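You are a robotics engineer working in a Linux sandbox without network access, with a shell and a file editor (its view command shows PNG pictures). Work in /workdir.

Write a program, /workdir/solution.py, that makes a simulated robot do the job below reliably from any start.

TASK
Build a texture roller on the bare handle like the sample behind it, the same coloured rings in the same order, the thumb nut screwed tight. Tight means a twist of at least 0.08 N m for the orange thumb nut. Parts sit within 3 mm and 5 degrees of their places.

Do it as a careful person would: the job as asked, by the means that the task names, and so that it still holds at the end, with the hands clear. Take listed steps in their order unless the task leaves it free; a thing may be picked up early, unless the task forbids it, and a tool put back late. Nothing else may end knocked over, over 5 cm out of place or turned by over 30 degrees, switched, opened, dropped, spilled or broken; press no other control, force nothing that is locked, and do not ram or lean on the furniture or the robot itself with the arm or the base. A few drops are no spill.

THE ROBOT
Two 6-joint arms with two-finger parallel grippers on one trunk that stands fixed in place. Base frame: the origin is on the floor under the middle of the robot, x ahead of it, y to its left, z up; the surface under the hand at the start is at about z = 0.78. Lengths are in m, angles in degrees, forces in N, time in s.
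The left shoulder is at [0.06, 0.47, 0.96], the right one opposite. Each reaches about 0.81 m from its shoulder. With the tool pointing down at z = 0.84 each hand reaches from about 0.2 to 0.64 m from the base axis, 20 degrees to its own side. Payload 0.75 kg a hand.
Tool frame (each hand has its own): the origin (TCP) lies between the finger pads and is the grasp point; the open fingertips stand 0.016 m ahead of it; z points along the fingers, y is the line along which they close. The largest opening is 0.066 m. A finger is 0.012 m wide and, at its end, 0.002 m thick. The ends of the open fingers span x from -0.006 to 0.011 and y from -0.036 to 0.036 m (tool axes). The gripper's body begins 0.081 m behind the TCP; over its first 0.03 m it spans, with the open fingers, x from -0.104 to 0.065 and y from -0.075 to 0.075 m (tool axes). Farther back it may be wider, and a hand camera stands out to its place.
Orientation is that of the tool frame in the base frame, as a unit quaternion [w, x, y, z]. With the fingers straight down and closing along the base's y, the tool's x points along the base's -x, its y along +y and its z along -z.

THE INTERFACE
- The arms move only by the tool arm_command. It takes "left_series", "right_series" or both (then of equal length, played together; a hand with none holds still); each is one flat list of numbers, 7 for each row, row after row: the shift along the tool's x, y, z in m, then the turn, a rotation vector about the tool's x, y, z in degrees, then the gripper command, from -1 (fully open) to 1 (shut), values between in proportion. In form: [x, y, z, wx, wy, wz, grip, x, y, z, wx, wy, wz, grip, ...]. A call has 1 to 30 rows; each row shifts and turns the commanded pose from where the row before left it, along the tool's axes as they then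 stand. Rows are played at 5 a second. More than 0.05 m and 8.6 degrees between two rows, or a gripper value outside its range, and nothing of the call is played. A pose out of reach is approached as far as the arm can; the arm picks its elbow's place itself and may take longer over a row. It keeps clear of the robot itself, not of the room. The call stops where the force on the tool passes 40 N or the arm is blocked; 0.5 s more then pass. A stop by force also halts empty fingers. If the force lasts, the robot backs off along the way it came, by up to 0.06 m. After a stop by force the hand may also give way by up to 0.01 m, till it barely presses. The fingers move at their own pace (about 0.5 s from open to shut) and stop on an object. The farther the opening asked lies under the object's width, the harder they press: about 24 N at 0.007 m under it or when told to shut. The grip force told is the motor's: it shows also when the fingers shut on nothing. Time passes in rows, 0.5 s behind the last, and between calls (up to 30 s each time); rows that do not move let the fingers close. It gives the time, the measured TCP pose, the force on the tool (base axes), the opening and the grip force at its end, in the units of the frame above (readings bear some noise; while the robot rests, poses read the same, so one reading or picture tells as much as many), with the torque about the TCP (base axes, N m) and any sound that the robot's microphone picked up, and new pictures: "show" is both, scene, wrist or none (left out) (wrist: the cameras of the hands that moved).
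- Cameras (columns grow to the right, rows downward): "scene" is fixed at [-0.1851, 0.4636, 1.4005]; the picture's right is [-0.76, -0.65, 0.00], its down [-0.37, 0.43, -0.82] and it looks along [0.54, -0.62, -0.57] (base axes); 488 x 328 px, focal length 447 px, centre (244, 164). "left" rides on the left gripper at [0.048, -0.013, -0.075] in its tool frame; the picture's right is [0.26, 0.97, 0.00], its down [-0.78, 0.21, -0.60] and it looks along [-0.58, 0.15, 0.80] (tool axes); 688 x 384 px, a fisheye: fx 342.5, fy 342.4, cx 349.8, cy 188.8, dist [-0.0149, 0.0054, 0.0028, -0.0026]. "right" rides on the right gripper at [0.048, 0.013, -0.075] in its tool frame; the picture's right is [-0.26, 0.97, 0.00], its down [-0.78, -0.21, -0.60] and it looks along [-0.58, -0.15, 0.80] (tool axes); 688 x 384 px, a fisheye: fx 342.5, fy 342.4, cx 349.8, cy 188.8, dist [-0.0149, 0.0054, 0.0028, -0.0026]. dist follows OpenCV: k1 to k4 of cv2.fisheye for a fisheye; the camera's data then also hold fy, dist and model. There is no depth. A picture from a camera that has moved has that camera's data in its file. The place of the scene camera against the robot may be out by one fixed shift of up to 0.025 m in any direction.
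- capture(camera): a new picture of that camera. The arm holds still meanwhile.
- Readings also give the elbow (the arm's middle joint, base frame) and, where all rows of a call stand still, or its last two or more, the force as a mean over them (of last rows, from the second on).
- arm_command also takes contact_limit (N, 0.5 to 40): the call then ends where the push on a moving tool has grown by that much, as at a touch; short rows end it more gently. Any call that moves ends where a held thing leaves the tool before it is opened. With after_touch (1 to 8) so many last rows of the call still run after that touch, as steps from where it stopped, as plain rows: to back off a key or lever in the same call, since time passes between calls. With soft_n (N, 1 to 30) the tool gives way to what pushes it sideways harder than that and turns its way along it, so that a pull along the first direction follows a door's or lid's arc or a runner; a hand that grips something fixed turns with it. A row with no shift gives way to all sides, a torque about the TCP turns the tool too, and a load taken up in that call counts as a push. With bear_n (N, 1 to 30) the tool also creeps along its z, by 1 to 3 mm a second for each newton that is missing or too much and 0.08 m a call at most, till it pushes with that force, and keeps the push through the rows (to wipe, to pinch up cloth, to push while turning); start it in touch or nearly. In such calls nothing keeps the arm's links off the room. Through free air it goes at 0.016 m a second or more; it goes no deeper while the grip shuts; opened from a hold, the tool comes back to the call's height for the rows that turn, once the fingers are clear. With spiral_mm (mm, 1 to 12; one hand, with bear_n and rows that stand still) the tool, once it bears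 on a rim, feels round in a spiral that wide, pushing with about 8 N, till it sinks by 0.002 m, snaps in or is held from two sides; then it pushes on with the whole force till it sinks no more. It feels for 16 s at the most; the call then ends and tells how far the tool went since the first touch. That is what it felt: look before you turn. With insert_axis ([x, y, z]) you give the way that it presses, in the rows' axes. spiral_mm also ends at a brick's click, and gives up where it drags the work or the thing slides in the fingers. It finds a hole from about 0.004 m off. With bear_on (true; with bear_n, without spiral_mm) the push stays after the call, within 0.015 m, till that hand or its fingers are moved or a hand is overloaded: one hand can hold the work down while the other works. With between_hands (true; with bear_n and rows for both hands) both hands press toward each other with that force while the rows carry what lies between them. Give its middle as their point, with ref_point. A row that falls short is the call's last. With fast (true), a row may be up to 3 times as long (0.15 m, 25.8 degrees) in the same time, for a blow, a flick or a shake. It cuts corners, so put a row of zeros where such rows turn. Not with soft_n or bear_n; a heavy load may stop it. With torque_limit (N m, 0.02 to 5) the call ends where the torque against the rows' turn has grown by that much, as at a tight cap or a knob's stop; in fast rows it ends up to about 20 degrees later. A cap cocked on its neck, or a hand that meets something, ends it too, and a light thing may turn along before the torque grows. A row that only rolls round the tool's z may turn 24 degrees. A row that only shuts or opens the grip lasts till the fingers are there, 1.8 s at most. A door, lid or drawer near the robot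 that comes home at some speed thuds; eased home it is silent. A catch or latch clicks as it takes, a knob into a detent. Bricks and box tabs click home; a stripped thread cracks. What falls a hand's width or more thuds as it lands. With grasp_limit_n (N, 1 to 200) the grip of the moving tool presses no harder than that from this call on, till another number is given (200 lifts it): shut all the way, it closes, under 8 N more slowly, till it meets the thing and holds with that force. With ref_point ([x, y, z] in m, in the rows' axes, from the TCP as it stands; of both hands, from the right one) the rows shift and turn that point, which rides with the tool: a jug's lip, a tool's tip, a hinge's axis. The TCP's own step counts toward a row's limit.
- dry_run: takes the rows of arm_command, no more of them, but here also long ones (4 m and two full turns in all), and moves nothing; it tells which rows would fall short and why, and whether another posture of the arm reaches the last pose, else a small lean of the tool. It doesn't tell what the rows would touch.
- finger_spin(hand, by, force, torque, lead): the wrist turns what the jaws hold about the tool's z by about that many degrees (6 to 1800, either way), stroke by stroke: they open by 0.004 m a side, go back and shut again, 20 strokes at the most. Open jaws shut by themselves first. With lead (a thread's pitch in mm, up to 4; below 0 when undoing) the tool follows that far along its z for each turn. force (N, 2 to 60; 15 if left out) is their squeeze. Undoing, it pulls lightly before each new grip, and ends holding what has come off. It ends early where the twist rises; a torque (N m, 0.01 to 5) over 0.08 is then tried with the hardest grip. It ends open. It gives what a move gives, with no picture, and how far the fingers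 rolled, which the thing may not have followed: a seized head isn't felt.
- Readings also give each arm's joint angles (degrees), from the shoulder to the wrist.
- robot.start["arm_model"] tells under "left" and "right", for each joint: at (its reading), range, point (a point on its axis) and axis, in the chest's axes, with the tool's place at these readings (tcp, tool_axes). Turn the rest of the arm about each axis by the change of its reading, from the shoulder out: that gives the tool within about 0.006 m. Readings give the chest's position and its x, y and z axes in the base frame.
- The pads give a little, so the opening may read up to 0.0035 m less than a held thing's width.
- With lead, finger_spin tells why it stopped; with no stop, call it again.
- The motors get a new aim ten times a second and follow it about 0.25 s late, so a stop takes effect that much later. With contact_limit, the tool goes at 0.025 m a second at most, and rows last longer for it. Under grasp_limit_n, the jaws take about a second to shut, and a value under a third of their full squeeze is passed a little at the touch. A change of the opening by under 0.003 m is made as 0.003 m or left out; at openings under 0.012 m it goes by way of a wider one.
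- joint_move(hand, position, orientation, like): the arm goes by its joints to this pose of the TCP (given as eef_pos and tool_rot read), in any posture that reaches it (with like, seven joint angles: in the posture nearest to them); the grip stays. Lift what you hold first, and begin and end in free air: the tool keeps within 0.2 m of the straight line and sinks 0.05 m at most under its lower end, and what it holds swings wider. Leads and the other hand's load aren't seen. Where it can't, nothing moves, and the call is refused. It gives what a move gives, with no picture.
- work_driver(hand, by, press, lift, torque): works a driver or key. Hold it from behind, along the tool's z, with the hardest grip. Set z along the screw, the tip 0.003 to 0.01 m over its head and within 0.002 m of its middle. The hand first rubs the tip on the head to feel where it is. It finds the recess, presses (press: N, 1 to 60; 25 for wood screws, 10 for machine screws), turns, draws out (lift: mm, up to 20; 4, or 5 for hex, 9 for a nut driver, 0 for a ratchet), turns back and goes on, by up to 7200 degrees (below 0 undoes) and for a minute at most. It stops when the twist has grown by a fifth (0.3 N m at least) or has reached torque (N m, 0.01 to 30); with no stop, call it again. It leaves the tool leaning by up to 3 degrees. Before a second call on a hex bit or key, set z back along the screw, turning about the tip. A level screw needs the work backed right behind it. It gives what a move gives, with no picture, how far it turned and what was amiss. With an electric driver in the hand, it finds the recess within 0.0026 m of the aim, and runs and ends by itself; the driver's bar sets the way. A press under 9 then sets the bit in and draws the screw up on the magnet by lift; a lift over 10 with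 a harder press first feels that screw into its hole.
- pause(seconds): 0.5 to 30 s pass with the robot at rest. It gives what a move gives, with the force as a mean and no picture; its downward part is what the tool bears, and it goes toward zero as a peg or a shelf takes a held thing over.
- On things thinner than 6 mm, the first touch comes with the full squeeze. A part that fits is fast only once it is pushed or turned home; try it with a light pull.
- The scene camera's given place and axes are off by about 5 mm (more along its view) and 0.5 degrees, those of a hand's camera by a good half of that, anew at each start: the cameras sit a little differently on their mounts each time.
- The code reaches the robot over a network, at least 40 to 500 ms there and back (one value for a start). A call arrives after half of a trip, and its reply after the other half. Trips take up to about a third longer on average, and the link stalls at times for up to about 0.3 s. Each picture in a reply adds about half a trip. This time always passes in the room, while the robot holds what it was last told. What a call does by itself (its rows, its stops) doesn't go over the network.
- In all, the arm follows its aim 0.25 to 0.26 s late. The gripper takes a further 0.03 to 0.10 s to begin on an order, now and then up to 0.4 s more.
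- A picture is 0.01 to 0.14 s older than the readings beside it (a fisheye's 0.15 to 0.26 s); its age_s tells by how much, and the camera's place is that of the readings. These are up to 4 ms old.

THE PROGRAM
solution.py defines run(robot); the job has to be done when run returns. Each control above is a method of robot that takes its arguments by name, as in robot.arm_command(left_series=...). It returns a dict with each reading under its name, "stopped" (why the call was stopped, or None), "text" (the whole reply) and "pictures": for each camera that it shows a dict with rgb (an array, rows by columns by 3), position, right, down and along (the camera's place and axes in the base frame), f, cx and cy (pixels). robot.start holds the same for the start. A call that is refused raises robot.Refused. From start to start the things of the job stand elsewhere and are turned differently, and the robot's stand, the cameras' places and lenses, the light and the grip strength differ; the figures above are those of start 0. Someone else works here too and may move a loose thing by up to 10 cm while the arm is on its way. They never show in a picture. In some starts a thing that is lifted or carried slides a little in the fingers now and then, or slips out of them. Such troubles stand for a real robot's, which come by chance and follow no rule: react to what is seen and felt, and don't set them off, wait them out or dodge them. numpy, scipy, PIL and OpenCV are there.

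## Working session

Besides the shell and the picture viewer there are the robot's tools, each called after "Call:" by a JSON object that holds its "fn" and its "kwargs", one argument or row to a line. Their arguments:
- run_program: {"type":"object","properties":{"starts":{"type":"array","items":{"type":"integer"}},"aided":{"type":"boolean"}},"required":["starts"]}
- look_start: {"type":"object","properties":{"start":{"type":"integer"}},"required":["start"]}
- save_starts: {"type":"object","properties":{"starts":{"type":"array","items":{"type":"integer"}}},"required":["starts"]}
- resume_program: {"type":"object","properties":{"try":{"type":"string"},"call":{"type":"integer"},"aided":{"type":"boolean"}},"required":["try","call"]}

Start 0 reads:
time_s: 0.0
left_eef_pos: [0.2871, 0.0242, 1.0473]
left_tool_rot: [-0.004, 0.003, 1.0, 0.008]
left_force: [0.0, -1.3, 1.0]
left_moment: [0.03, 0.01, -0.01]
left_grip_width: 0.0659
left_finger_force: 0.1
left_joint angles: [63.0, 32.4, 0.0, 44.9, 0.1, 103.7, 62.7]
left_elbow: [0.156, 0.282, 1.1809]
right_eef_pos: [0.3147, -0.2749, 1.114]
right_tool_rot: [-0.005, -0.001, 1.0, -0.003]
right_force: [-0.1, 0.6, -0.1]
right_moment: [0.02, -0.01, 0.02]
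right_grip_width: 0.0659
right_finger_force: 0.0
right_joint angles: [37.4, -6.0, 0.0, 86.6, 0.1, 100.2, 37.3]
right_elbow: [0.0821, -0.4529, 1.2648]
chest position: [-0.0, -0.0, 0.9601]
chest axes: [[1.0, -0.0002, 0.0], [0.0002, 1.0, 0.0], [0.0, 0.0, 1.0]]
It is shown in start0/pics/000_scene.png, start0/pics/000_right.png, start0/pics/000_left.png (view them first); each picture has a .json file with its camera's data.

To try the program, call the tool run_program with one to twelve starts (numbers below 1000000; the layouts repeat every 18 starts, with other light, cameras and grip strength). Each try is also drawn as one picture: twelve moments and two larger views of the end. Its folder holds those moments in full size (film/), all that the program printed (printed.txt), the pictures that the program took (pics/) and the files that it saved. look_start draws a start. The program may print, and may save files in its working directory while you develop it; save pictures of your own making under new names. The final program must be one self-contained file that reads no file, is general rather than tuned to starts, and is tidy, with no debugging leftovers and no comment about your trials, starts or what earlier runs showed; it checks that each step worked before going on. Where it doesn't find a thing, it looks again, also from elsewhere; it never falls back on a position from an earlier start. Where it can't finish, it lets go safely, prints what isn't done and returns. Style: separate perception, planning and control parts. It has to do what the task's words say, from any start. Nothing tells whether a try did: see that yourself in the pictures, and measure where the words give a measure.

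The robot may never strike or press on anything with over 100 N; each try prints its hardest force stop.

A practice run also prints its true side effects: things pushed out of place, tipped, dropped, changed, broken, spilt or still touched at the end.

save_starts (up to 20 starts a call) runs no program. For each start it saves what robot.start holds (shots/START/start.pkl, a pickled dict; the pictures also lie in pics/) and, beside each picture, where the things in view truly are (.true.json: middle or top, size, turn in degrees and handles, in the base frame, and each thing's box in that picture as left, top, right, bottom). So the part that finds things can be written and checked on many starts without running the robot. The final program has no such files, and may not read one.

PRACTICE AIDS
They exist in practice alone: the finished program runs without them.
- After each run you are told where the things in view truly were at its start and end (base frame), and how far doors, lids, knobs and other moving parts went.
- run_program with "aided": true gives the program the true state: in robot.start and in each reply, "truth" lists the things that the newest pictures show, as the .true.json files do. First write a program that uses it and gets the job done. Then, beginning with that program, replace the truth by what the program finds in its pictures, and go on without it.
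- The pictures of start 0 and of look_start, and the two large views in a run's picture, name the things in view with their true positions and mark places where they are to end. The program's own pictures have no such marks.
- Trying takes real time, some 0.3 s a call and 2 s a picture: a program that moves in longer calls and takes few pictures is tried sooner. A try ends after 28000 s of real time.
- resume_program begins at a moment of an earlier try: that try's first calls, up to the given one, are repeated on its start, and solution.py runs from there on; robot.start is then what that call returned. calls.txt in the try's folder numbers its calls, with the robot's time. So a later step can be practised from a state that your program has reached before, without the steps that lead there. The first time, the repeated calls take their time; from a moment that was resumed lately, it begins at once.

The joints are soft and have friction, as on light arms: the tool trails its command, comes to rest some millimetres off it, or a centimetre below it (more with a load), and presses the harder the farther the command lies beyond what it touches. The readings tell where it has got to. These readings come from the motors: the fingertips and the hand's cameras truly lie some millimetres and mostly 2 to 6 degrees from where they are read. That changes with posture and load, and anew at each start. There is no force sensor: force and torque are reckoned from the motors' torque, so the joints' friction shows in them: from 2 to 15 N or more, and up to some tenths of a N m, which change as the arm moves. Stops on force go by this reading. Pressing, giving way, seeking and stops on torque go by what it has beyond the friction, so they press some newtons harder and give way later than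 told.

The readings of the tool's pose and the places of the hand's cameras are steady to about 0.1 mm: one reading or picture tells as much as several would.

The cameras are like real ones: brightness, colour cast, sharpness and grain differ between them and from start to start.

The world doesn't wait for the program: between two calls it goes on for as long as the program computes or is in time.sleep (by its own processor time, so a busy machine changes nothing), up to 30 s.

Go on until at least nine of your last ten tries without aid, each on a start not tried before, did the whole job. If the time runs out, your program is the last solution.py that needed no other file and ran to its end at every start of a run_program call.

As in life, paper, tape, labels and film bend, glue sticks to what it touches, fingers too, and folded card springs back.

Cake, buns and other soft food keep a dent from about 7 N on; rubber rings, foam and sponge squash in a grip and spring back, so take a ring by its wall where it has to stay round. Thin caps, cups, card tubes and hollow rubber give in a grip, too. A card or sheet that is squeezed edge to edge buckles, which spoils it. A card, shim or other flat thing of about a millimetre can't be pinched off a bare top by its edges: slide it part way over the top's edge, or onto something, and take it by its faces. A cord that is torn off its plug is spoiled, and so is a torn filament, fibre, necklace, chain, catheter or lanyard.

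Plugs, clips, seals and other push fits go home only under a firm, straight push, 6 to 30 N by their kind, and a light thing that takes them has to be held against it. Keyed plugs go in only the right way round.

```bash
cd /workdir; ls -laR . | head -50; for f in start0/pics/*.json; do echo $f; cat $f; echo; done; nproc; free -g; python3 -c "import cv2, scipy, numpy; print(cv2.__version__, scipy.__version__, numpy.__version__)"; pip list 2>/dev/null
```

```text
.:
total 16
drwxr-xr-x  4 agent agent 4096 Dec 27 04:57 .
drwxr-xr-x 22 root  root  4096 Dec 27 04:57 ..
drwxr-xr-x  2 agent agent 4096 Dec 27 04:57 pics
drwxr-xr-x  3 agent agent 4096 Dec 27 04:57 start0

./pics:
total 8
drwxr-xr-x 2 agent agent 4096 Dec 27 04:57 .
drwxr-xr-x 4 agent agent 4096 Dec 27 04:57 ..

./start0:
total 12
drwxr-xr-x 3 agent agent 4096 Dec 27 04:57 .
drwxr-xr-x 4 agent agent 4096 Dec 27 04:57 ..
drwxr-xr-x 2 agent agent 4096 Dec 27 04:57 pics

./start0/pics:
total 1100
drwxr-xr-x 2 agent agent   4096 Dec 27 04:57 .
drwxr-xr-x 3 agent agent   4096 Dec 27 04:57 ..
-rw-r--r-- 1 agent agent    274 Jan  1  1970 000_left.json
-rw-r--r-- 1 agent agent 419002 Jan  1  1970 000_left.png
-rw-r--r-- 1 agent agent    277 Jan  1  1970 000_right.json
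-rw-r--r-- 1 agent agent 411946 Jan  1  1970 000_right.png
-rw-r--r-- 1 agent agent    196 Jan  1  1970 000_scene.json
-rw-r--r-- 1 agent agent 266827 Jan  1  1970 000_scene.png
start0/pics/000_left.json
{"position": [0.2395, 0.0099, 1.1221], "right": [-0.2506, 0.9679, 0.0175], "down": [0.7816, 0.1916, 0.5936], "along": [0.5712, 0.1624, -0.8045], "f": 342.5, "cx": 349.8, "cy": 188.8, "fy": 342.4, "dist": [-0.0149, 0.0054, 0.0028, -0.0026], "model": "fisheye", "age_s": 0.24}
start0/pics/000_right.json
{"position": [0.2671, -0.2616, 1.1897], "right": [0.2546, 0.967, -0.0095], "down": [0.7823, -0.2002, 0.5898], "along": [0.5684, -0.1577, -0.8075], "f": 342.5, "cx": 349.8, "cy": 188.8, "fy": 342.4, "dist": [-0.0149, 0.0054, 0.0028, -0.0026], "model": "fisheye", "age_s": 0.196}
start0/pics/000_scene.json
{"position": [-0.1851, 0.4636, 1.4005], "right": [-0.7595, -0.6505, 0.0], "down": [-0.37, 0.432, -0.8225], "along": [0.535, -0.6247, -0.5688], "f": 446.7, "cx": 244.0, "cy": 164.0, "age_s": 0.094}
2
               total        used        free      shared  buff/cache   available
Mem:               3           0           3           0           0           3
Swap:              0           0           0
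4.12.0 1.16.1 2.3.5
```

View /workdir/start0/pics/000_scene.png

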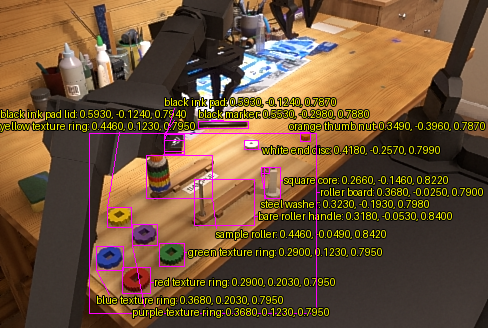

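View /workdir/start0/pics/000_right.png

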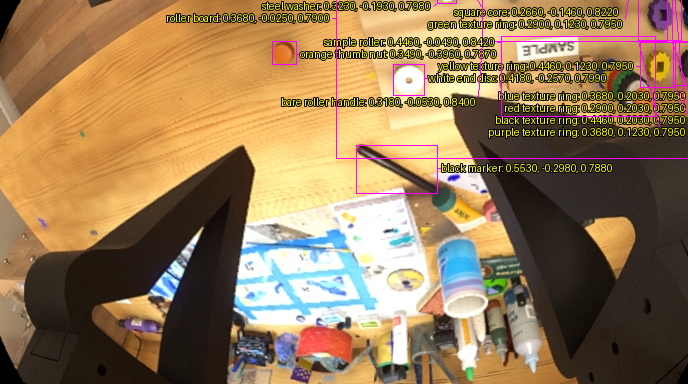

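View /workdir/start0/pics/000_left.png

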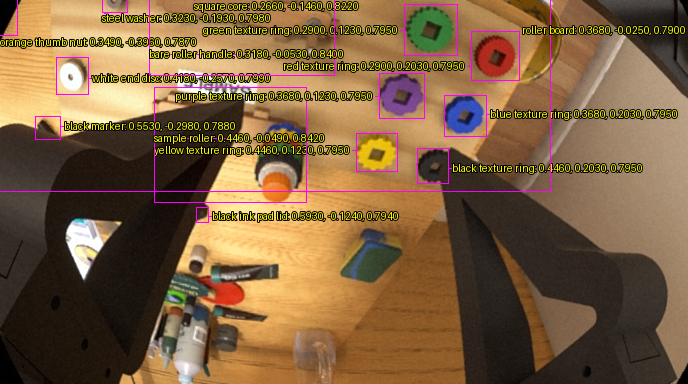

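Call:
{"fn": "save_starts", "kwargs": {
  "starts": [0,1,2,3,4,5,6,7,8,9,10,11,12,13,14,15,16,17]
}}

```text
shots/0: start.pkl, pics/000_scene.true.json, pics/000_right.true.json, pics/000_left.true.json
shots/1: start.pkl, pics/000_scene.true.json, pics/000_right.true.json, pics/000_left.true.json
shots/2: start.pkl, pics/000_scene.true.json, pics/000_right.true.json, pics/000_left.true.json
shots/3: start.pkl, pics/000_scene.true.json, pics/000_right.true.json, pics/000_left.true.json
shots/4: start.pkl, pics/000_scene.true.json, pics/000_right.true.json, pics/000_left.true.json
shots/5: start.pkl, pics/000_scene.true.json, pics/000_right.true.json, pics/000_left.true.json
shots/6: start.pkl, pics/000_scene.true.json, pics/000_right.true.json, pics/000_left.true.json
shots/7: start.pkl, pics/000_scene.true.json, pics/000_right.true.json, pics/000_left.true.json
shots/8: start.pkl, pics/000_scene.true.json, pics/000_right.true.json, pics/000_left.true.json
shots/9: start.pkl, pics/000_scene.true.json, pics/000_right.true.json, pics/000_left.true.json
shots/10: start.pkl, pics/000_scene.true.json, pics/000_right.true.json, pics/000_left.true.json
shots/11: start.pkl, pics/000_scene.true.json, pics/000_right.true.json, pics/000_left.true.json
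shots/12: start.pkl, pics/000_scene.true.json, pics/000_right.true.json, pics/000_left.true.json
shots/13: start.pkl, pics/000_scene.true.json, pics/000_right.true.json, pics/000_left.true.json
shots/14: start.pkl, pics/000_scene.true.json, pics/000_right.true.json, pics/000_left.true.json
shots/15: start.pkl, pics/000_scene.true.json, pics/000_right.true.json, pics/000_left.true.json
shots/16: start.pkl, pics/000_scene.true.json, pics/000_right.true.json, pics/000_left.true.json
shots/17: start.pkl, pics/000_scene.true.json, pics/000_right.true.json, pics/000_left.true.json
```

```bash
cd /workdir; ls shots/0/pics; cat shots/0/pics/000_scene.true.json; echo; python3 -c "
import pickle
s=pickle.load(open('shots/0/start.pkl','rb'))
for k,v in s.items():
    if k=='pictures':
        for c,p in v.items(): print(c,{a:(b if a!='rgb' else b.shape) for a,b in p.items()})
    else: print(k,v)
"
```

```text
000_left.json
000_left.png
000_left.true.json
000_right.json
000_right.png
000_right.true.json
000_scene.json
000_scene.png
000_scene.true.json
{"time_s": 0.0, "things": [{"name": "square core", "centre": [0.266, -0.146, 0.822], "size": [0.036, 0.036, 0.065], "yaw": -45.0, "tilt": 0, "foot_top_z": [0.789, 0.854], "box": [264, 167, 280, 198]}, {"name": "blue texture ring", "centre": [0.368, 0.203, 0.795], "size": [0.045, 0.045, 0.012], "yaw": -90.0, "tilt": 0, "foot_top_z": [0.789, 0.801], "box": [96, 246, 123, 270]}, {"name": "yellow texture ring", "centre": [0.446, 0.123, 0.795], "size": [0.045, 0.045, 0.012], "yaw": -90.0, "tilt": 0, "foot_top_z": [0.789, 0.801], "box": [107, 207, 131, 227]}, {"name": "red texture ring", "centre": [0.29, 0.203, 0.795], "size": [0.045, 0.045, 0.012], "yaw": -90.0, "tilt": 0, "foot_top_z": [0.789, 0.801], "box": [122, 267, 150, 293]}, {"name":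 "green texture ring", "centre": [0.29, 0.123, 0.795], "size": [0.045, 0.045, 0.012], "yaw": -90.0, "tilt": 0, "foot_top_z": [0.789, 0.801], "box": [159, 243, 184, 266]}, {"name": "black texture ring", "centre": [0.446, 0.203, 0.795], "size": [0.045, 0.045, 0.012], "yaw": -90.0, "tilt": 0, "foot_top_z": [0.789, 0.801]}, {"name": "white end disc", "centre": [0.418, -0.257, 0.799], "size": [0.036, 0.036, 0.005], "yaw": -90.0, "tilt": 0, "foot_top_z": [0.797, 0.802], "box": [244, 140, 258, 149]}, {"name": "steel washer", "centre": [0.323, -0.193, 0.798], "size": [0.02, 0.02, 0.003], "yaw": -90.0, "tilt": 0, "foot_top_z": [0.797, 0.8], "box": [261, 167, 269, 173]}, {"name": "orange thumb nut", "centre": [0.349, -0.396, 0.787], "size": [0.026, 0.026, 0.014], "yaw": -26.0, "tilt": 0, "foot_top_z": [0.78, 0.794], "box": [300, 132, 310, 141]}, {"name": "bare roller handle", "centre": [0.318, -0.053, 0.84], "size": [0.165, 0.028, 0.102], "yaw": -90.0, "tilt": 0, "foot_top_z": [0.789, 0.891], "box": [194, 179, 254, 225]}, {"name": "sample roller", "centre": [0.446, -0.049, 0.842], "size": [0.173, 0.045, 0.106], "yaw": -90.0, "tilt": 0, "foot_top_z": [0.789, 0.895], "box": [146, 155, 212, 198]}, {"name": "roller board", "centre": [0.368, -0.025, 0.79], "size": [0.54, 0.24, 0.019], "yaw": -90.0, "tilt": 0, "foot_top_z": [0.78, 0.799], "box": [89, 133, 316, 313]}, {"name": "purple texture ring", "centre": [0.368, 0.123, 0.795], "size": [0.045, 0.045, 0.012], "yaw": -90.0, "tilt": 0, "foot_top_z": [0.789, 0.801], "box": [132, 224, 157, 245]}, {"name": "black marker", "centre": [0.553, -0.298, 0.788], "size": [0.135, 0.015, 0.015], "yaw": -137.0, "tilt": 0, "foot_top_z": [0.779, 0.796], "box": [198, 121, 248, 128]}, {"name": "black ink pad lid", "centre": [0.593, -0.124, 0.794], "size":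 [0.092, 0.064, 0.011], "yaw": -138.0, "tilt": 0, "foot_top_z": [0.789, 0.8], "box": [164, 134, 184, 151]}, {"name": "black ink pad", "centre": [0.593, -0.124, 0.787], "size": [0.092, 0.064, 0.014], "yaw": -138.0, "tilt": 0, "foot_top_z": [0.78, 0.794], "box": [164, 140, 184, 154]}]}
stopped None
text time_s: 0.0
left_eef_pos: [0.2871, 0.0242, 1.0473]
left_tool_rot: [-0.004, 0.003, 1.0, 0.008]
left_force: [0.0, -1.3, 1.0]
left_moment: [0.03, 0.01, -0.01]
left_grip_width: 0.0659
left_finger_force: 0.1
left_joint angles: [63.0, 32.4, 0.0, 44.9, 0.1, 103.7, 62.7]
left_elbow: [0.156, 0.282, 1.1809]
right_eef_pos: [0.3147, -0.2749, 1.114]
right_tool_rot: [-0.005, -0.001, 1.0, -0.003]
right_force: [-0.1, 0.6, -0.1]
right_moment: [0.02, -0.01, 0.02]
right_grip_width: 0.0659
right_finger_force: 0.0
right_joint angles: [37.4, -6.0, 0.0, 86.6, 0.1, 100.2, 37.3]
right_elbow: [0.0821, -0.4529, 1.2648]
chest position: [-0.0, -0.0, 0.9601]
chest axes: [[1.0, -0.0002, 0.0], [0.0002, 1.0, 0.0], [0.0, 0.0, 1.0]]
time_s 0.0
left_eef_pos [0.2871, 0.0242, 1.0473]
left_tool_rot [-0.004, 0.003, 1.0, 0.008]
left_force [0.0, -1.3, 1.0]
left_moment [0.03, 0.01, -0.01]
left_grip_width 0.0659
left_finger_force 0.1
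left_joint angles [63.0, 32.4, 0.0, 44.9, 0.1, 103.7, 62.7]
left_elbow [0.156, 0.282, 1.1809]
right_eef_pos [0.3147, -0.2749, 1.114]
right_tool_rot [-0.005, -0.001, 1.0, -0.003]
right_force [-0.1, 0.6, -0.1]
right_moment [0.02, -0.01, 0.02]
right_grip_width 0.0659
right_finger_force 0.0
right_joint angles [37.4, -6.0, 0.0, 86.6, 0.1, 100.2, 37.3]
right_elbow [0.0821, -0.4529, 1.2648]
chest position [-0.0, -0.0, 0.9601]
chest axes [[1.0, -0.0002, 0.0], [0.0002, 1.0, 0.0], [0.0, 0.0, 1.0]]
scene {'position': array([-0.1851,  0.4636,  1.4005]), 'right': array([-0.7595, -0.6505,  0.    ]), 'down': array([-0.37  ,  0.432 , -0.8225]), 'along': array([ 0.535 , -0.6247, -0.5688]), 'f': 446.7, 'cx': 244.0, 'cy': 164.0, 'age_s': 0.094, 'rgb': (328, 488, 3)}
right {'position': array([ 0.2671, -0.2616,  1.1897]), 'right': array([ 0.2546,  0.967 , -0.0095]), 'down': array([ 0.7823, -0.2002,  0.5898]), 'along': array([ 0.5684, -0.1577, -0.8075]), 'f': 342.5, 'cx': 349.8, 'cy': 188.8, 'fy': 342.4, 'dist': array([-0.0149,  0.0054,  0.0028, -0.0026]), 'model': 'fisheye', 'age_s': 0.196, 'rgb': (384, 688, 3)}
left {'position': array([0.2395, 0.0099, 1.1221]), 'right': array([-0.2506,  0.9679,  0.0175]), 'down': array([0.7816, 0.1916, 0.5936]), 'along': array([ 0.5712,  0.1624, -0.8045]), 'f': 342.5, 'cx': 349.8, 'cy': 188.8, 'fy': 342.4, 'dist': array([-0.0149,  0.0054,  0.0028, -0.0026]), 'model': 'fisheye', 'age_s': 0.24, 'rgb': (384, 688, 3)}
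arm_model {'left': {'at': [62.98, 32.45, 0.0, 44.89, 0.05, 103.7, 62.67], 'range': [[-175.0, 175.0], [-104.0, 70.0], [0.0, 0.0], [2.0, 178.0], [-175.0, 175.0], [-105.0, 126.0], [-175.0, 175.0]], 'point': [[0.06, 0.47, -0.0481], [0.06, 0.47, 0.0], [0.06, 0.47, 0.0], [0.1559, 0.2818, 0.2212], [0.2446, 0.108, 0.2651], [0.2889, 0.0211, 0.287], [0.288, 0.0227, 0.1823]], 'axis': [[0.0, 0.0, -1.0], [0.8909, 0.4543, 0.0], [0.0, 0.0, 0.0], [0.8909, 0.4543, 0.0], [-0.4432, 0.8692, -0.2193], [0.891, 0.4541, -0.0009], [0.009, -0.0157, 0.9998]], 'slides': [False, False, False, False, False, False, False], 'tcp': [0.2872, 0.0242, 0.0873], 'tool_axes': [[-1.0, 0.0048, 0.0083], [0.0049, 0.9999, 0.0156], [-0.0082, 0.0157, -0.9998]]}, 'right': {'at': [37.44, -6.03, 0.0, 86.58, 0.08, 100.24, 37.29], 'range': [[-175.0, 175.0], [-104.0, 70.0], [0.0, 0.0], [2.0, 178.0], [-175.0, 175.0], [-105.0, 126.0], [-175.0, 175.0]], 'point': [[0.06, -0.47, -0.048], [0.06, -0.47, 0.0], [0.06, -0.47, 0.0], [0.082, -0.4532, 0.3046], [0.2387, -0.3332, 0.3374], [0.317, -0.2733, 0.3539], [0.3157, -0.274, 0.2491]], 'axis': [[0.0, 0.0, 1.0], [-0.6079, 0.794, 0.0], [0.0, 0.0, 0.0], [-0.6079, 0.794, 0.0], [0.7832, 0.5996, 0.1642], [-0.6081, 0.7939, 0.0014], [-0.0118, -0.0073, -0.9999]], 'slides': [False, False, False, False, False, False, False], 'tcp': [0.3147, -0.2747, 0.1541], 'tool_axes': [[-0.9999, -0.002, 0.011], [-0.002, 1.0, -0.0073], [-0.011, -0.0073, -0.9999]]}}
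```

```bash
cd /workdir; mkdir -p v; cat > mont.py <<'E'
import sys, cv2, numpy as np
def mont(files,out,cols,scale=1.0):
    ims=[cv2.imread(f) for f in files]
    h=max(i.shape[0] for i in ims); w=max(i.shape[1] for i in ims)
    rows=(len(ims)+cols-1)//cols
    M=np.zeros((rows*h,cols*w,3),np.uint8)
    for k,i in enumerate(ims):
        M[k//cols*h:k//cols*h+i.shape[0],k%cols*w:k%cols*w+i.shape[1]]=i
    if scale!=1: M=cv2.resize(M,None,fx=scale,fy=scale,interpolation=cv2.INTER_CUBIC if scale>1 else cv2.INTER_AREA)
    cv2.imwrite(out,M)
if __name__=='__main__':
    mont(sys.argv[4:],sys.argv[1],int(sys.argv[2]),float(sys.argv[3]))
E
python3 mont.py v/a.png 1 3 shots/0/pics/000_scene.png
python3 mont.py v/b.png 4 1 $(for i in $(seq 0 15); do echo shots/$i/pics/000_scene.png; done)
python3 - <<'E'
import json
for s in range(18):
    T={}
    for c in ['scene','left','right']:
        for t in json.load(open(f'shots/{s}/pics/000_{c}.true.json'))['things']: T[t['name']]=t
    print('---',s)
    for n,t in sorted(T.items()): print('  ',n,t['centre'],t['size'],t['yaw'],t['tilt'])
E
```

```text
--- 0
   bare roller handle [0.318, -0.053, 0.84] [0.165, 0.028, 0.102] -90.0 0
   black ink pad [0.593, -0.124, 0.787] [0.092, 0.064, 0.014] -138.0 0
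   black ink pad lid [0.593, -0.124, 0.794] [0.092, 0.064, 0.011] -138.0 0
   black marker [0.553, -0.298, 0.788] [0.135, 0.015, 0.015] -137.0 0
   black texture ring [0.446, 0.203, 0.795] [0.045, 0.045, 0.012] -90.0 0
   blue texture ring [0.368, 0.203, 0.795] [0.045, 0.045, 0.012] -90.0 0
   green texture ring [0.29, 0.123, 0.795] [0.045, 0.045, 0.012] -90.0 0
   orange thumb nut [0.349, -0.396, 0.787] [0.026, 0.026, 0.014] -26.0 0
   purple texture ring [0.368, 0.123, 0.795] [0.045, 0.045, 0.012] -90.0 0
   red texture ring [0.29, 0.203, 0.795] [0.045, 0.045, 0.012] -90.0 0
   roller board [0.368, -0.025, 0.79] [0.54, 0.24, 0.019] -90.0 0
   sample roller [0.446, -0.049, 0.842] [0.173, 0.045, 0.106] -90.0 0
   square core [0.266, -0.146, 0.822] [0.036, 0.036, 0.065] -45.0 0
   steel washer [0.323, -0.193, 0.798] [0.02, 0.02, 0.003] -90.0 0
   white end disc [0.418, -0.257, 0.799] [0.036, 0.036, 0.005] -90.0 0
   yellow texture ring [0.446, 0.123, 0.795] [0.045, 0.045, 0.012] -90.0 0
--- 1
   bare roller handle [0.368, 0.047, 0.84] [0.165, 0.028, 0.102] -90.0 0
   black marker [0.603, -0.198, 0.788] [0.135, 0.015, 0.015] -137.0 0
   black texture ring [0.496, 0.303, 0.795] [0.045, 0.045, 0.012] -90.0 0
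   blue texture ring [0.418, 0.303, 0.795] [0.045, 0.045, 0.012] -90.0 0
   green texture ring [0.34, 0.223, 0.795] [0.045, 0.045, 0.012] -90.0 0
   ochre paint tube cap [0.663, -0.14, 0.799] [0.036, 0.036, 0.016] 118.0 81
   orange thumb nut [0.378, -0.191, 0.796] [0.026, 0.026, 0.014] 69.0 0
   purple texture ring [0.418, 0.223, 0.795] [0.045, 0.045, 0.012] -90.0 0
   red texture ring [0.34, 0.303, 0.795] [0.045, 0.045, 0.012] -90.0 0
   roller board [0.418, 0.075, 0.79] [0.54, 0.24, 0.019] -90.0 0
   sample roller [0.496, 0.051, 0.842] [0.173, 0.045, 0.106] -90.0 0
   square core [0.37, -0.285, 0.813] [0.036, 0.036, 0.065] -157.0 0
   steel washer [0.373, -0.093, 0.798] [0.02, 0.02, 0.003] -90.0 0
   white end disc [0.468, -0.157, 0.799] [0.036, 0.036, 0.005] -90.0 0Traceback (most recent call last):
  File "<stdin>", line 7, in <module>
KeyError: 'size'
```

View /workdir/v/a.png

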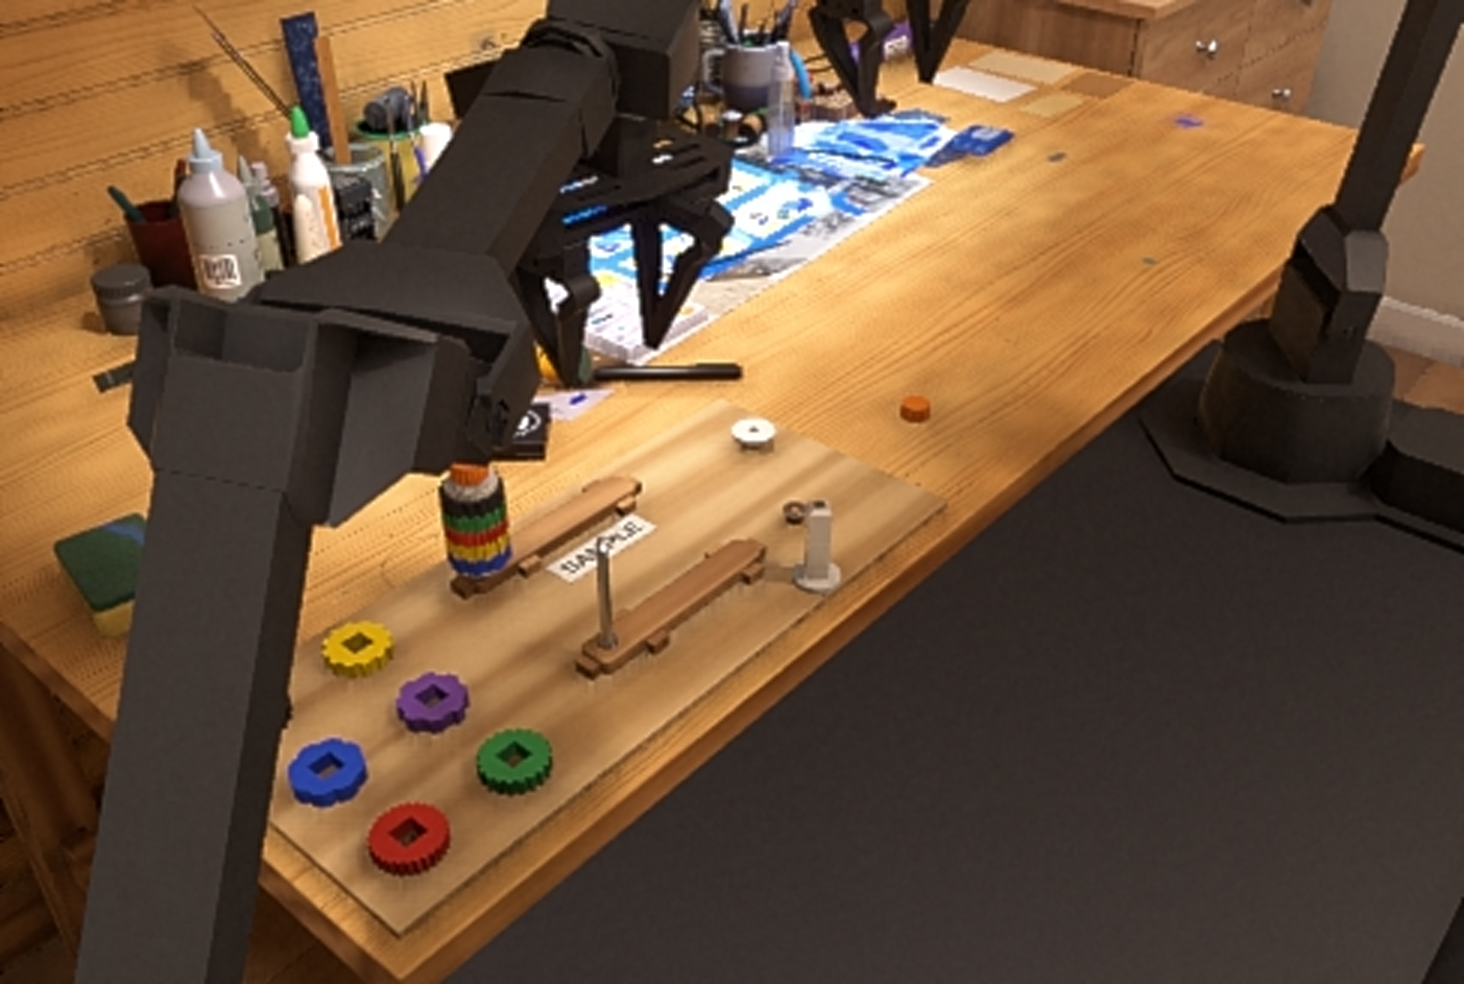

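View /workdir/v/b.png

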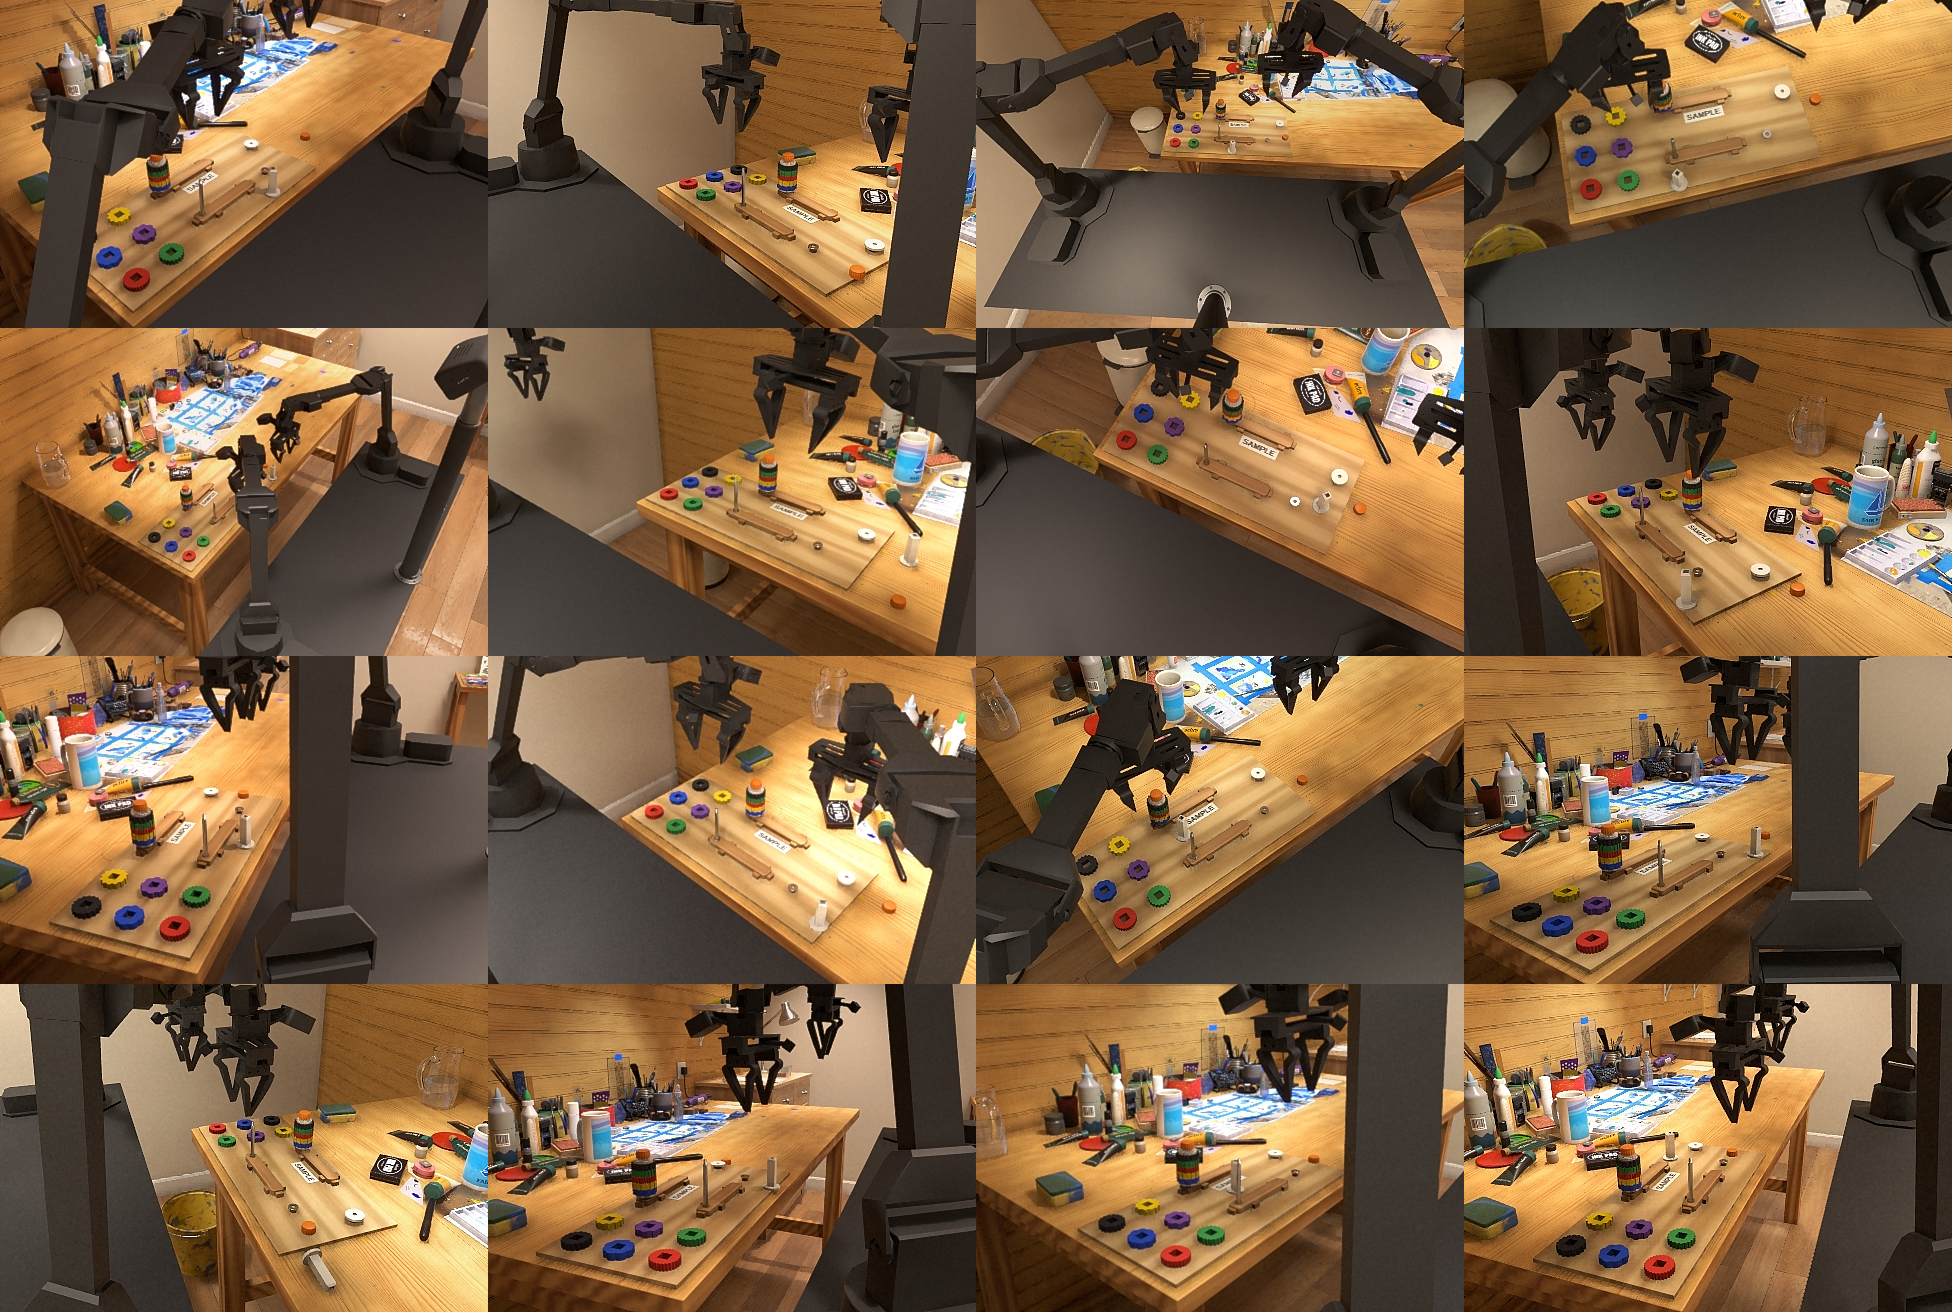

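```bash
cd /workdir; python3 - <<'E'
import json,pickle
import numpy as np
for s in range(18):
    T={}
    for c in ['scene','left','right']:
        for t in json.load(open(f'shots/{s}/pics/000_{c}.true.json'))['things']: T[t['name']]=t
    S=pickle.load(open(f'shots/{s}/start.pkl','rb'))
    print('---',s,S['left_eef_pos'],S['right_eef_pos'],S['chest position'],S['scene' ]['position'] if 'scene' in S else S['pictures']['scene']['position'])
    b=T.get('roller board')
    a=np.radians(b['yaw']+90); R=np.array([[np.cos(a),np.sin(a)],[-np.sin(a),np.cos(a)]])
    print('  board',b['centre'],b['yaw'])
    for n,t in sorted(T.items()):
        if 'centre' not in t: continue
        if n in('square core','orange thumb nut'): print('  ',n,t['centre'],np.round(R@(np.array(t['centre'])-b['centre'])[:2],3),t.get('size'),t['yaw'],t['tilt'])
    print('  ',[(n.split()[0],np.round(R@(np.array(t['centre'])-b['centre'])[:2]*1000).astype(int).tolist(),round(t['yaw']-b['yaw'])) for n,t in sorted(T.items()) if any(k in n for k in ['ring','washer','disc','handle','sample']) and 'centre' in t])
E
```

```text
--- 0 [0.2871, 0.0242, 1.0473] [0.3147, -0.2749, 1.114] [-0.0, -0.0, 0.9601] [-0.1851  0.4636  1.4005]
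  board [0.368, -0.025, 0.79] -90.0
   orange thumb nut [0.349, -0.396, 0.787] [-0.019 -0.371] [0.026, 0.026, 0.014] -26.0 0
   square core [0.266, -0.146, 0.822] [-0.102 -0.121] [0.036, 0.036, 0.065] -45.0 0
   [('bare', [-50, -28], 0), ('black', [78, 228], 0), ('blue', [0, 228], 0), ('green', [-78, 148], 0), ('purple', [0, 148], 0), ('red', [-78, 228], 0), ('sample', [78, -24], 0), ('steel', [-45, -168], 0), ('white', [50, -232], 0), ('yellow', [78, 148], 0)]
--- 1 [0.3337, 0.1147, 1.0025] [0.4151, -0.2254, 1.0026] [0.0, -0.0, 0.96] [-0.1749 -0.5953  1.2493]
  board [0.418, 0.075, 0.79] -90.0
   orange thumb nut [0.378, -0.191, 0.796] [-0.04  -0.266] [0.026, 0.026, 0.014] 69.0 0
   square core [0.37, -0.285, 0.813] [-0.048 -0.36 ] [0.036, 0.036, 0.065] -157.0 0
   [('bare', [-50, -28], 0), ('black', [78, 228], 0), ('blue', [0, 228], 0), ('green', [-78, 148], 0), ('purple', [0, 148], 0), ('red', [-78, 228], 0), ('sample', [78, -24], 0), ('steel', [-45, -168], 0), ('white', [50, -232], 0), ('yellow', [78, 148], 0)]
--- 2 [0.2727, 0.0968, 1.0672] [0.3109, -0.1663, 1.0973] [-0.0001, -0.0, 0.9598] [-0.126   0.0036  1.465 ]
  board [0.418, -0.025, 0.79] -90.0
   orange thumb nut [0.393, -0.274, 0.796] [-0.025 -0.249] [0.026, 0.026, 0.014] -80.0 0
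   square core [0.315, -0.041, 0.822] [-0.103 -0.016] [0.036, 0.036, 0.065] 31.0 0
   [('bare', [-50, -28], 0), ('black', [78, 228], 0), ('blue', [0, 228], 0), ('green', [-78, 148], 0), ('purple', [0, 148], 0), ('red', [-78, 228], 0), ('sample', [78, -24], 0), ('steel', [-45, -168], 0), ('white', [50, -232], 0), ('yellow', [78, 148], 0)]
--- 3 [0.3517, 0.0203, 1.0007] [0.3685, -0.3355, 1.1005] [-0.0, 0.0001, 0.9602] [-0.0499 -0.0215  1.7084]
  board [0.368, -0.075, 0.79] -90.0
   orange thumb nut [0.387, -0.379, 0.787] [ 0.019 -0.304] [0.026, 0.026, 0.014] 165.0 0
   square core [0.26, -0.03, 0.822] [-0.108  0.045] [0.036, 0.036, 0.065] 41.0 0
   [('bare', [-50, -28], 0), ('black', [78, 228], 0), ('blue', [0, 228], 0), ('green', [-78, 148], 0), ('purple', [0, 148], 0), ('red', [-78, 228], 0), ('sample', [78, -24], 0), ('steel', [-45, -168], 0), ('white', [50, -232], 0), ('yellow', [78, 148], 0)]
--- 4 [0.3334, 0.1157, 1.0024] [0.3283, -0.1288, 1.0031] [0.0001, -0.0001, 0.9599] [-0.2477  1.016   1.9875]
  board [0.518, 0.075, 0.79] -90.0
   orange thumb nut [0.485, -0.268, 0.787] [-0.033 -0.343] [0.026, 0.026, 0.014] -38.0 0
   square core [0.419, -0.22, 0.813] [-0.099 -0.295] [0.036, 0.036, 0.065] -89.0 0
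   [('bare', [-50, -28], 0), ('black', [78, 228], 0), ('blue', [0, 228], 0), ('green', [-78, 148], 0), ('purple', [0, 148], 0), ('red', [-78, 228], 0), ('sample', [78, -24], 0), ('steel', [-45, -168], 0), ('white', [50, -232], 0), ('yellow', [78, 148], 0)]
--- 5 [0.3603, 0.6717, 0.9928] [0.3134, -0.1635, 1.093] [0.0001, 0.0001, 0.96] [-0.2236 -0.4603  1.3449]
  board [0.518, 0.025, 0.79] -90.0
   orange thumb nut [0.424, -0.33, 0.787] [-0.094 -0.355] [0.026, 0.026, 0.014] -137.0 0
   square core [0.555, -0.304, 0.813] [ 0.037 -0.329] [0.036, 0.036, 0.065] -44.0 0
   [('bare', [-50, -28], 0), ('black', [78, 228], 0), ('blue', [0, 228], 0), ('green', [-78, 148], 0), ('red', [-78, 228], 0), ('sample', [78, -24], 0), ('steel', [-45, -168], 0), ('white', [50, -232], 0), ('yellow', [78, 148], 0)]
--- 6 [0.3488, 0.0469, 1.0014] [0.389, -0.3742, 1.0603] [0.0002, -0.0002, 0.9599] [-0.0398 -0.1975  1.7059]
  board [0.368, -0.025, 0.79] -90.0
   orange thumb nut [0.375, -0.324, 0.787] [ 0.007 -0.299] [0.026, 0.026, 0.014] -23.0 0
   square core [0.342, -0.246, 0.822] [-0.026 -0.221] [0.036, 0.036, 0.065] -39.0 0
   [('bare', [-50, -28], 0), ('black', [78, 228], 0), ('blue', [0, 228], 0), ('green', [-78, 148], 0), ('purple', [0, 148], 0), ('red', [-78, 228], 0), ('sample', [78, -24], 0), ('steel', [-45, -168], 0), ('white', [50, -232], 0), ('yellow', [78, 148], 0)]
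--- 7 [0.3376, 0.1031, 1.0025] [0.3565, -0.2175, 1.0552] [-0.0001, -0.0, 0.96] [ 0.0354 -0.7026  1.2868]
  board [0.468, 0.025, 0.79] -90.0
   orange thumb nut [0.546, -0.275, 0.787] [ 0.078 -0.3  ] [0.026, 0.026, 0.014] 27.0 0
   square core [0.363, -0.2, 0.822] [-0.105 -0.225] [0.036, 0.036, 0.065] 52.0 0
   [('bare', [-50, -28], 0), ('black', [78, 228], 0), ('blue', [0, 228], 0), ('green', [-78, 148], 0), ('purple', [0, 148], 0), ('red', [-78, 228], 0), ('sample', [78, -24], 0), ('steel', [-45, -168], 0), ('white', [50, -232], 0), ('yellow', [78, 148], 0)]
--- 8 [0.2648, 0.1165, 1.0707] [0.2805, -0.0649, 1.0427] [-0.0001, 0.0001, 0.96] [0.0336 0.7579 1.2679]
  board [0.368, 0.075, 0.79] -90.0
   orange thumb nut [0.341, -0.175, 0.796] [-0.027 -0.25 ] [0.026, 0.026, 0.014] 47.0 0
   square core [0.267, 0.035, 0.822] [-0.101 -0.04 ] [0.036, 0.036, 0.065] -105.0 0
   [('bare', [-50, -28], 0), ('black', [78, 228], 0), ('blue', [0, 228], 0), ('green', [-78, 148], 0), ('purple', [0, 148], 0), ('red', [-78, 228], 0), ('sample', [78, -24], 0), ('steel', [-45, -168], 0), ('white', [50, -232], 0), ('yellow', [78, 148], 0)]
--- 9 [0.285, 0.0437, 1.0566] [0.368, -0.1956, 1.0031] [-0.0002, -0.0, 0.9601] [-0.2014 -0.4574  1.4808]
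  board [0.368, 0.025, 0.79] -90.0
   orange thumb nut [0.421, -0.305, 0.787] [ 0.053 -0.33 ] [0.026, 0.026, 0.014] 102.0 0
   square core [0.288, -0.23, 0.822] [-0.08  -0.255] [0.036, 0.036, 0.065] 126.0 0
   [('bare', [-50, -28], 0), ('black', [78, 228], 0), ('blue', [0, 228], 0), ('green', [-78, 148], 0), ('purple', [0, 148], 0), ('red', [-78, 228], 0), ('sample', [78, -24], 0), ('steel', [-45, -168], 0), ('white', [50, -232], 0), ('yellow', [78, 148], 0)]
--- 10 [0.3438, 0.0766, 1.0261] [0.328, -0.259, 1.076] [-0.0002, -0.0, 0.9602] [-0.1023  0.2745  1.5943]
  board [0.368, -0.025, 0.79] -90.0
   orange thumb nut [0.341, -0.338, 0.787] [-0.027 -0.313] [0.026, 0.026, 0.014] -159.0 0
   square core [0.386, -0.005, 0.822] [0.018 0.02 ] [0.036, 0.036, 0.065] -65.0 0
   [('bare', [-50, -28], 0), ('black', [78, 228], 0), ('blue', [0, 228], 0), ('green', [-78, 148], 0), ('purple', [0, 148], 0), ('red', [-78, 228], 0), ('sample', [78, -24], 0), ('steel', [-45, -168], 0), ('white', [50, -232], 0), ('yellow', [78, 148], 0)]
--- 11 [0.328, 0.131, 1.0531] [0.3271, -0.1313, 1.0025] [-0.0, 0.0001, 0.96] [-0.0232  0.7413  1.1644]
  board [0.518, 0.125, 0.79] -90.0
   orange thumb nut [0.465, -0.235, 0.787] [-0.053 -0.36 ] [0.026, 0.026, 0.014] -71.0 0
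   square core [0.416, -0.095, 0.822] [-0.102 -0.22 ] [0.036, 0.036, 0.065] -98.0 0
   [('bare', [-50, -28], 0), ('black', [78, 228], 0), ('blue', [0, 228], 0), ('green', [-78, 148], 0), ('purple', [0, 148], 0), ('red', [-78, 228], 0), ('sample', [78, -24], 0), ('steel', [-45, -168], 0), ('white', [50, -232], 0), ('yellow', [78, 148], 0)]
--- 12 [0.282, 0.0635, 1.0512] [0.3189, -0.151, 1.0349] [0.0001, -0.0001, 0.9599] [ 0.1172 -0.7494  1.2901]
  board [0.468, 0.025, 0.79] -90.0
   orange thumb nut [0.423, -0.207, 0.796] [-0.045 -0.232] [0.026, 0.026, 0.014] -90.0 0
   square core [0.392, -0.309, 0.793] [-0.076 -0.334] [0.036, 0.036, 0.065] -88.0 100
   [('bare', [-50, -28], 0), ('black', [78, 228], 0), ('blue', [0, 228], 0), ('green', [-78, 148], 0), ('purple', [0, 148], 0), ('red', [-78, 228], 0), ('sample', [78, -24], 0), ('steel', [-45, -168], 0), ('white', [50, -232], 0), ('yellow', [78, 148], 0)]
--- 13 [0.33, 0.1256, 1.0024] [0.2625, -0.1191, 1.0768] [0.0001, 0.0001, 0.96] [0.0887 0.8045 1.1098]
  board [0.468, 0.075, 0.79] -90.0
   orange thumb nut [0.527, -0.227, 0.787] [ 0.059 -0.302] [0.026, 0.026, 0.014] 23.0 0
   square core [0.353, -0.067, 0.822] [-0.115 -0.142] [0.036, 0.036, 0.065] 92.0 0
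   [('bare', [-50, -28], 0), ('black', [78, 228], 0), ('blue', [0, 228], 0), ('green', [-78, 148], 0), ('purple', [0, 148], 0), ('red', [-78, 228], 0), ('sample', [78, -24], 0), ('steel', [-45, -168], 0), ('white', [50, -232], 0), ('yellow', [78, 148], 0)]
--- 14 [0.33, 0.1255, 1.0495] [0.3259, -0.1355, 1.0377] [-0.0001, -0.0001, 0.96] [0.02   0.6561 1.1794]
  board [0.518, 0.025, 0.79] -90.0
   orange thumb nut [0.484, -0.244, 0.796] [-0.034 -0.269] [0.026, 0.026, 0.014] -126.0 0
   square core [0.524, 0.003, 0.822] [ 0.006 -0.022] [0.036, 0.036, 0.065] -127.0 0
   [('bare', [-50, -28], 0), ('black', [78, 228], 0), ('blue', [0, 228], 0), ('green', [-78, 148], 0), ('purple', [0, 148], 0), ('red', [-78, 228], 0), ('sample', [78, -24], 0), ('steel', [-45, -168], 0), ('white', [50, -232], 0), ('yellow', [78, 148], 0)]
--- 15 [0.3228, 0.143, 1.0023] [0.3274, -0.1318, 1.0576] [-0.0001, -0.0, 0.9601] [0.1309 0.7747 1.207 ]
  board [0.468, 0.075, 0.79] -90.0
   orange thumb nut [0.423, -0.157, 0.796] [-0.045 -0.232] [0.026, 0.026, 0.014] -90.0 0
   square core [0.552, -0.083, 0.822] [ 0.084 -0.158] [0.036, 0.036, 0.065] 142.0 0
   [('bare', [-50, -28], 0), ('black', [78, 228], 0), ('blue', [0, 228], 0), ('green', [-78, 148], 0), ('purple', [0, 148], 0), ('red', [-78, 228], 0), ('sample', [78, -24], 0), ('steel', [-45, -168], 0), ('white', [50, -232], 0), ('yellow', [78, 148], 0)]
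--- 16 [0.3338, 0.1158, 1.0371] [0.2669, -0.1105, 1.0855] [-0.0001, -0.0001, 0.9598] [-0.2442 -0.5191  1.2726]
  board [0.368, 0.075, 0.79] -90.0
   orange thumb nut [0.394, -0.221, 0.787] [ 0.026 -0.296] [0.026, 0.026, 0.014] -51.0 0
   square core [0.253, -0.143, 0.822] [-0.115 -0.218] [0.036, 0.036, 0.065] 116.0 0
   [('bare', [-50, -28], 0), ('black', [78, 228], 0), ('blue', [0, 228], 0), ('green', [-78, 148], 0), ('purple', [0, 148], 0), ('red', [-78, 228], 0), ('sample', [78, -24], 0), ('steel', [-45, -168], 0), ('white', [50, -232], 0), ('yellow', [78, 148], 0)]
--- 17 [0.334, 0.1125, 1.0523] [0.4227, -0.3093, 1.0626] [-0.0, -0.0001, 0.9601] [0.1238 0.682  1.1216]
  board [0.468, -0.025, 0.79] -90.0
   orange thumb nut [0.496, -0.345, 0.787] [ 0.028 -0.32 ] [0.026, 0.026, 0.014] -7.0 0
   square core [0.487, -0.005, 0.822] [0.019 0.02 ] [0.036, 0.036, 0.065] -91.0 0
   [('bare', [-50, -28], 0), ('black', [78, 228], 0), ('blue', [0, 228], 0), ('green', [-78, 148], 0), ('purple', [0, 148], 0), ('red', [-78, 228], 0), ('sample', [78, -24], 0), ('steel', [-45, -168], 0), ('white', [50, -232], 0), ('yellow', [78, 148], 0)]
```

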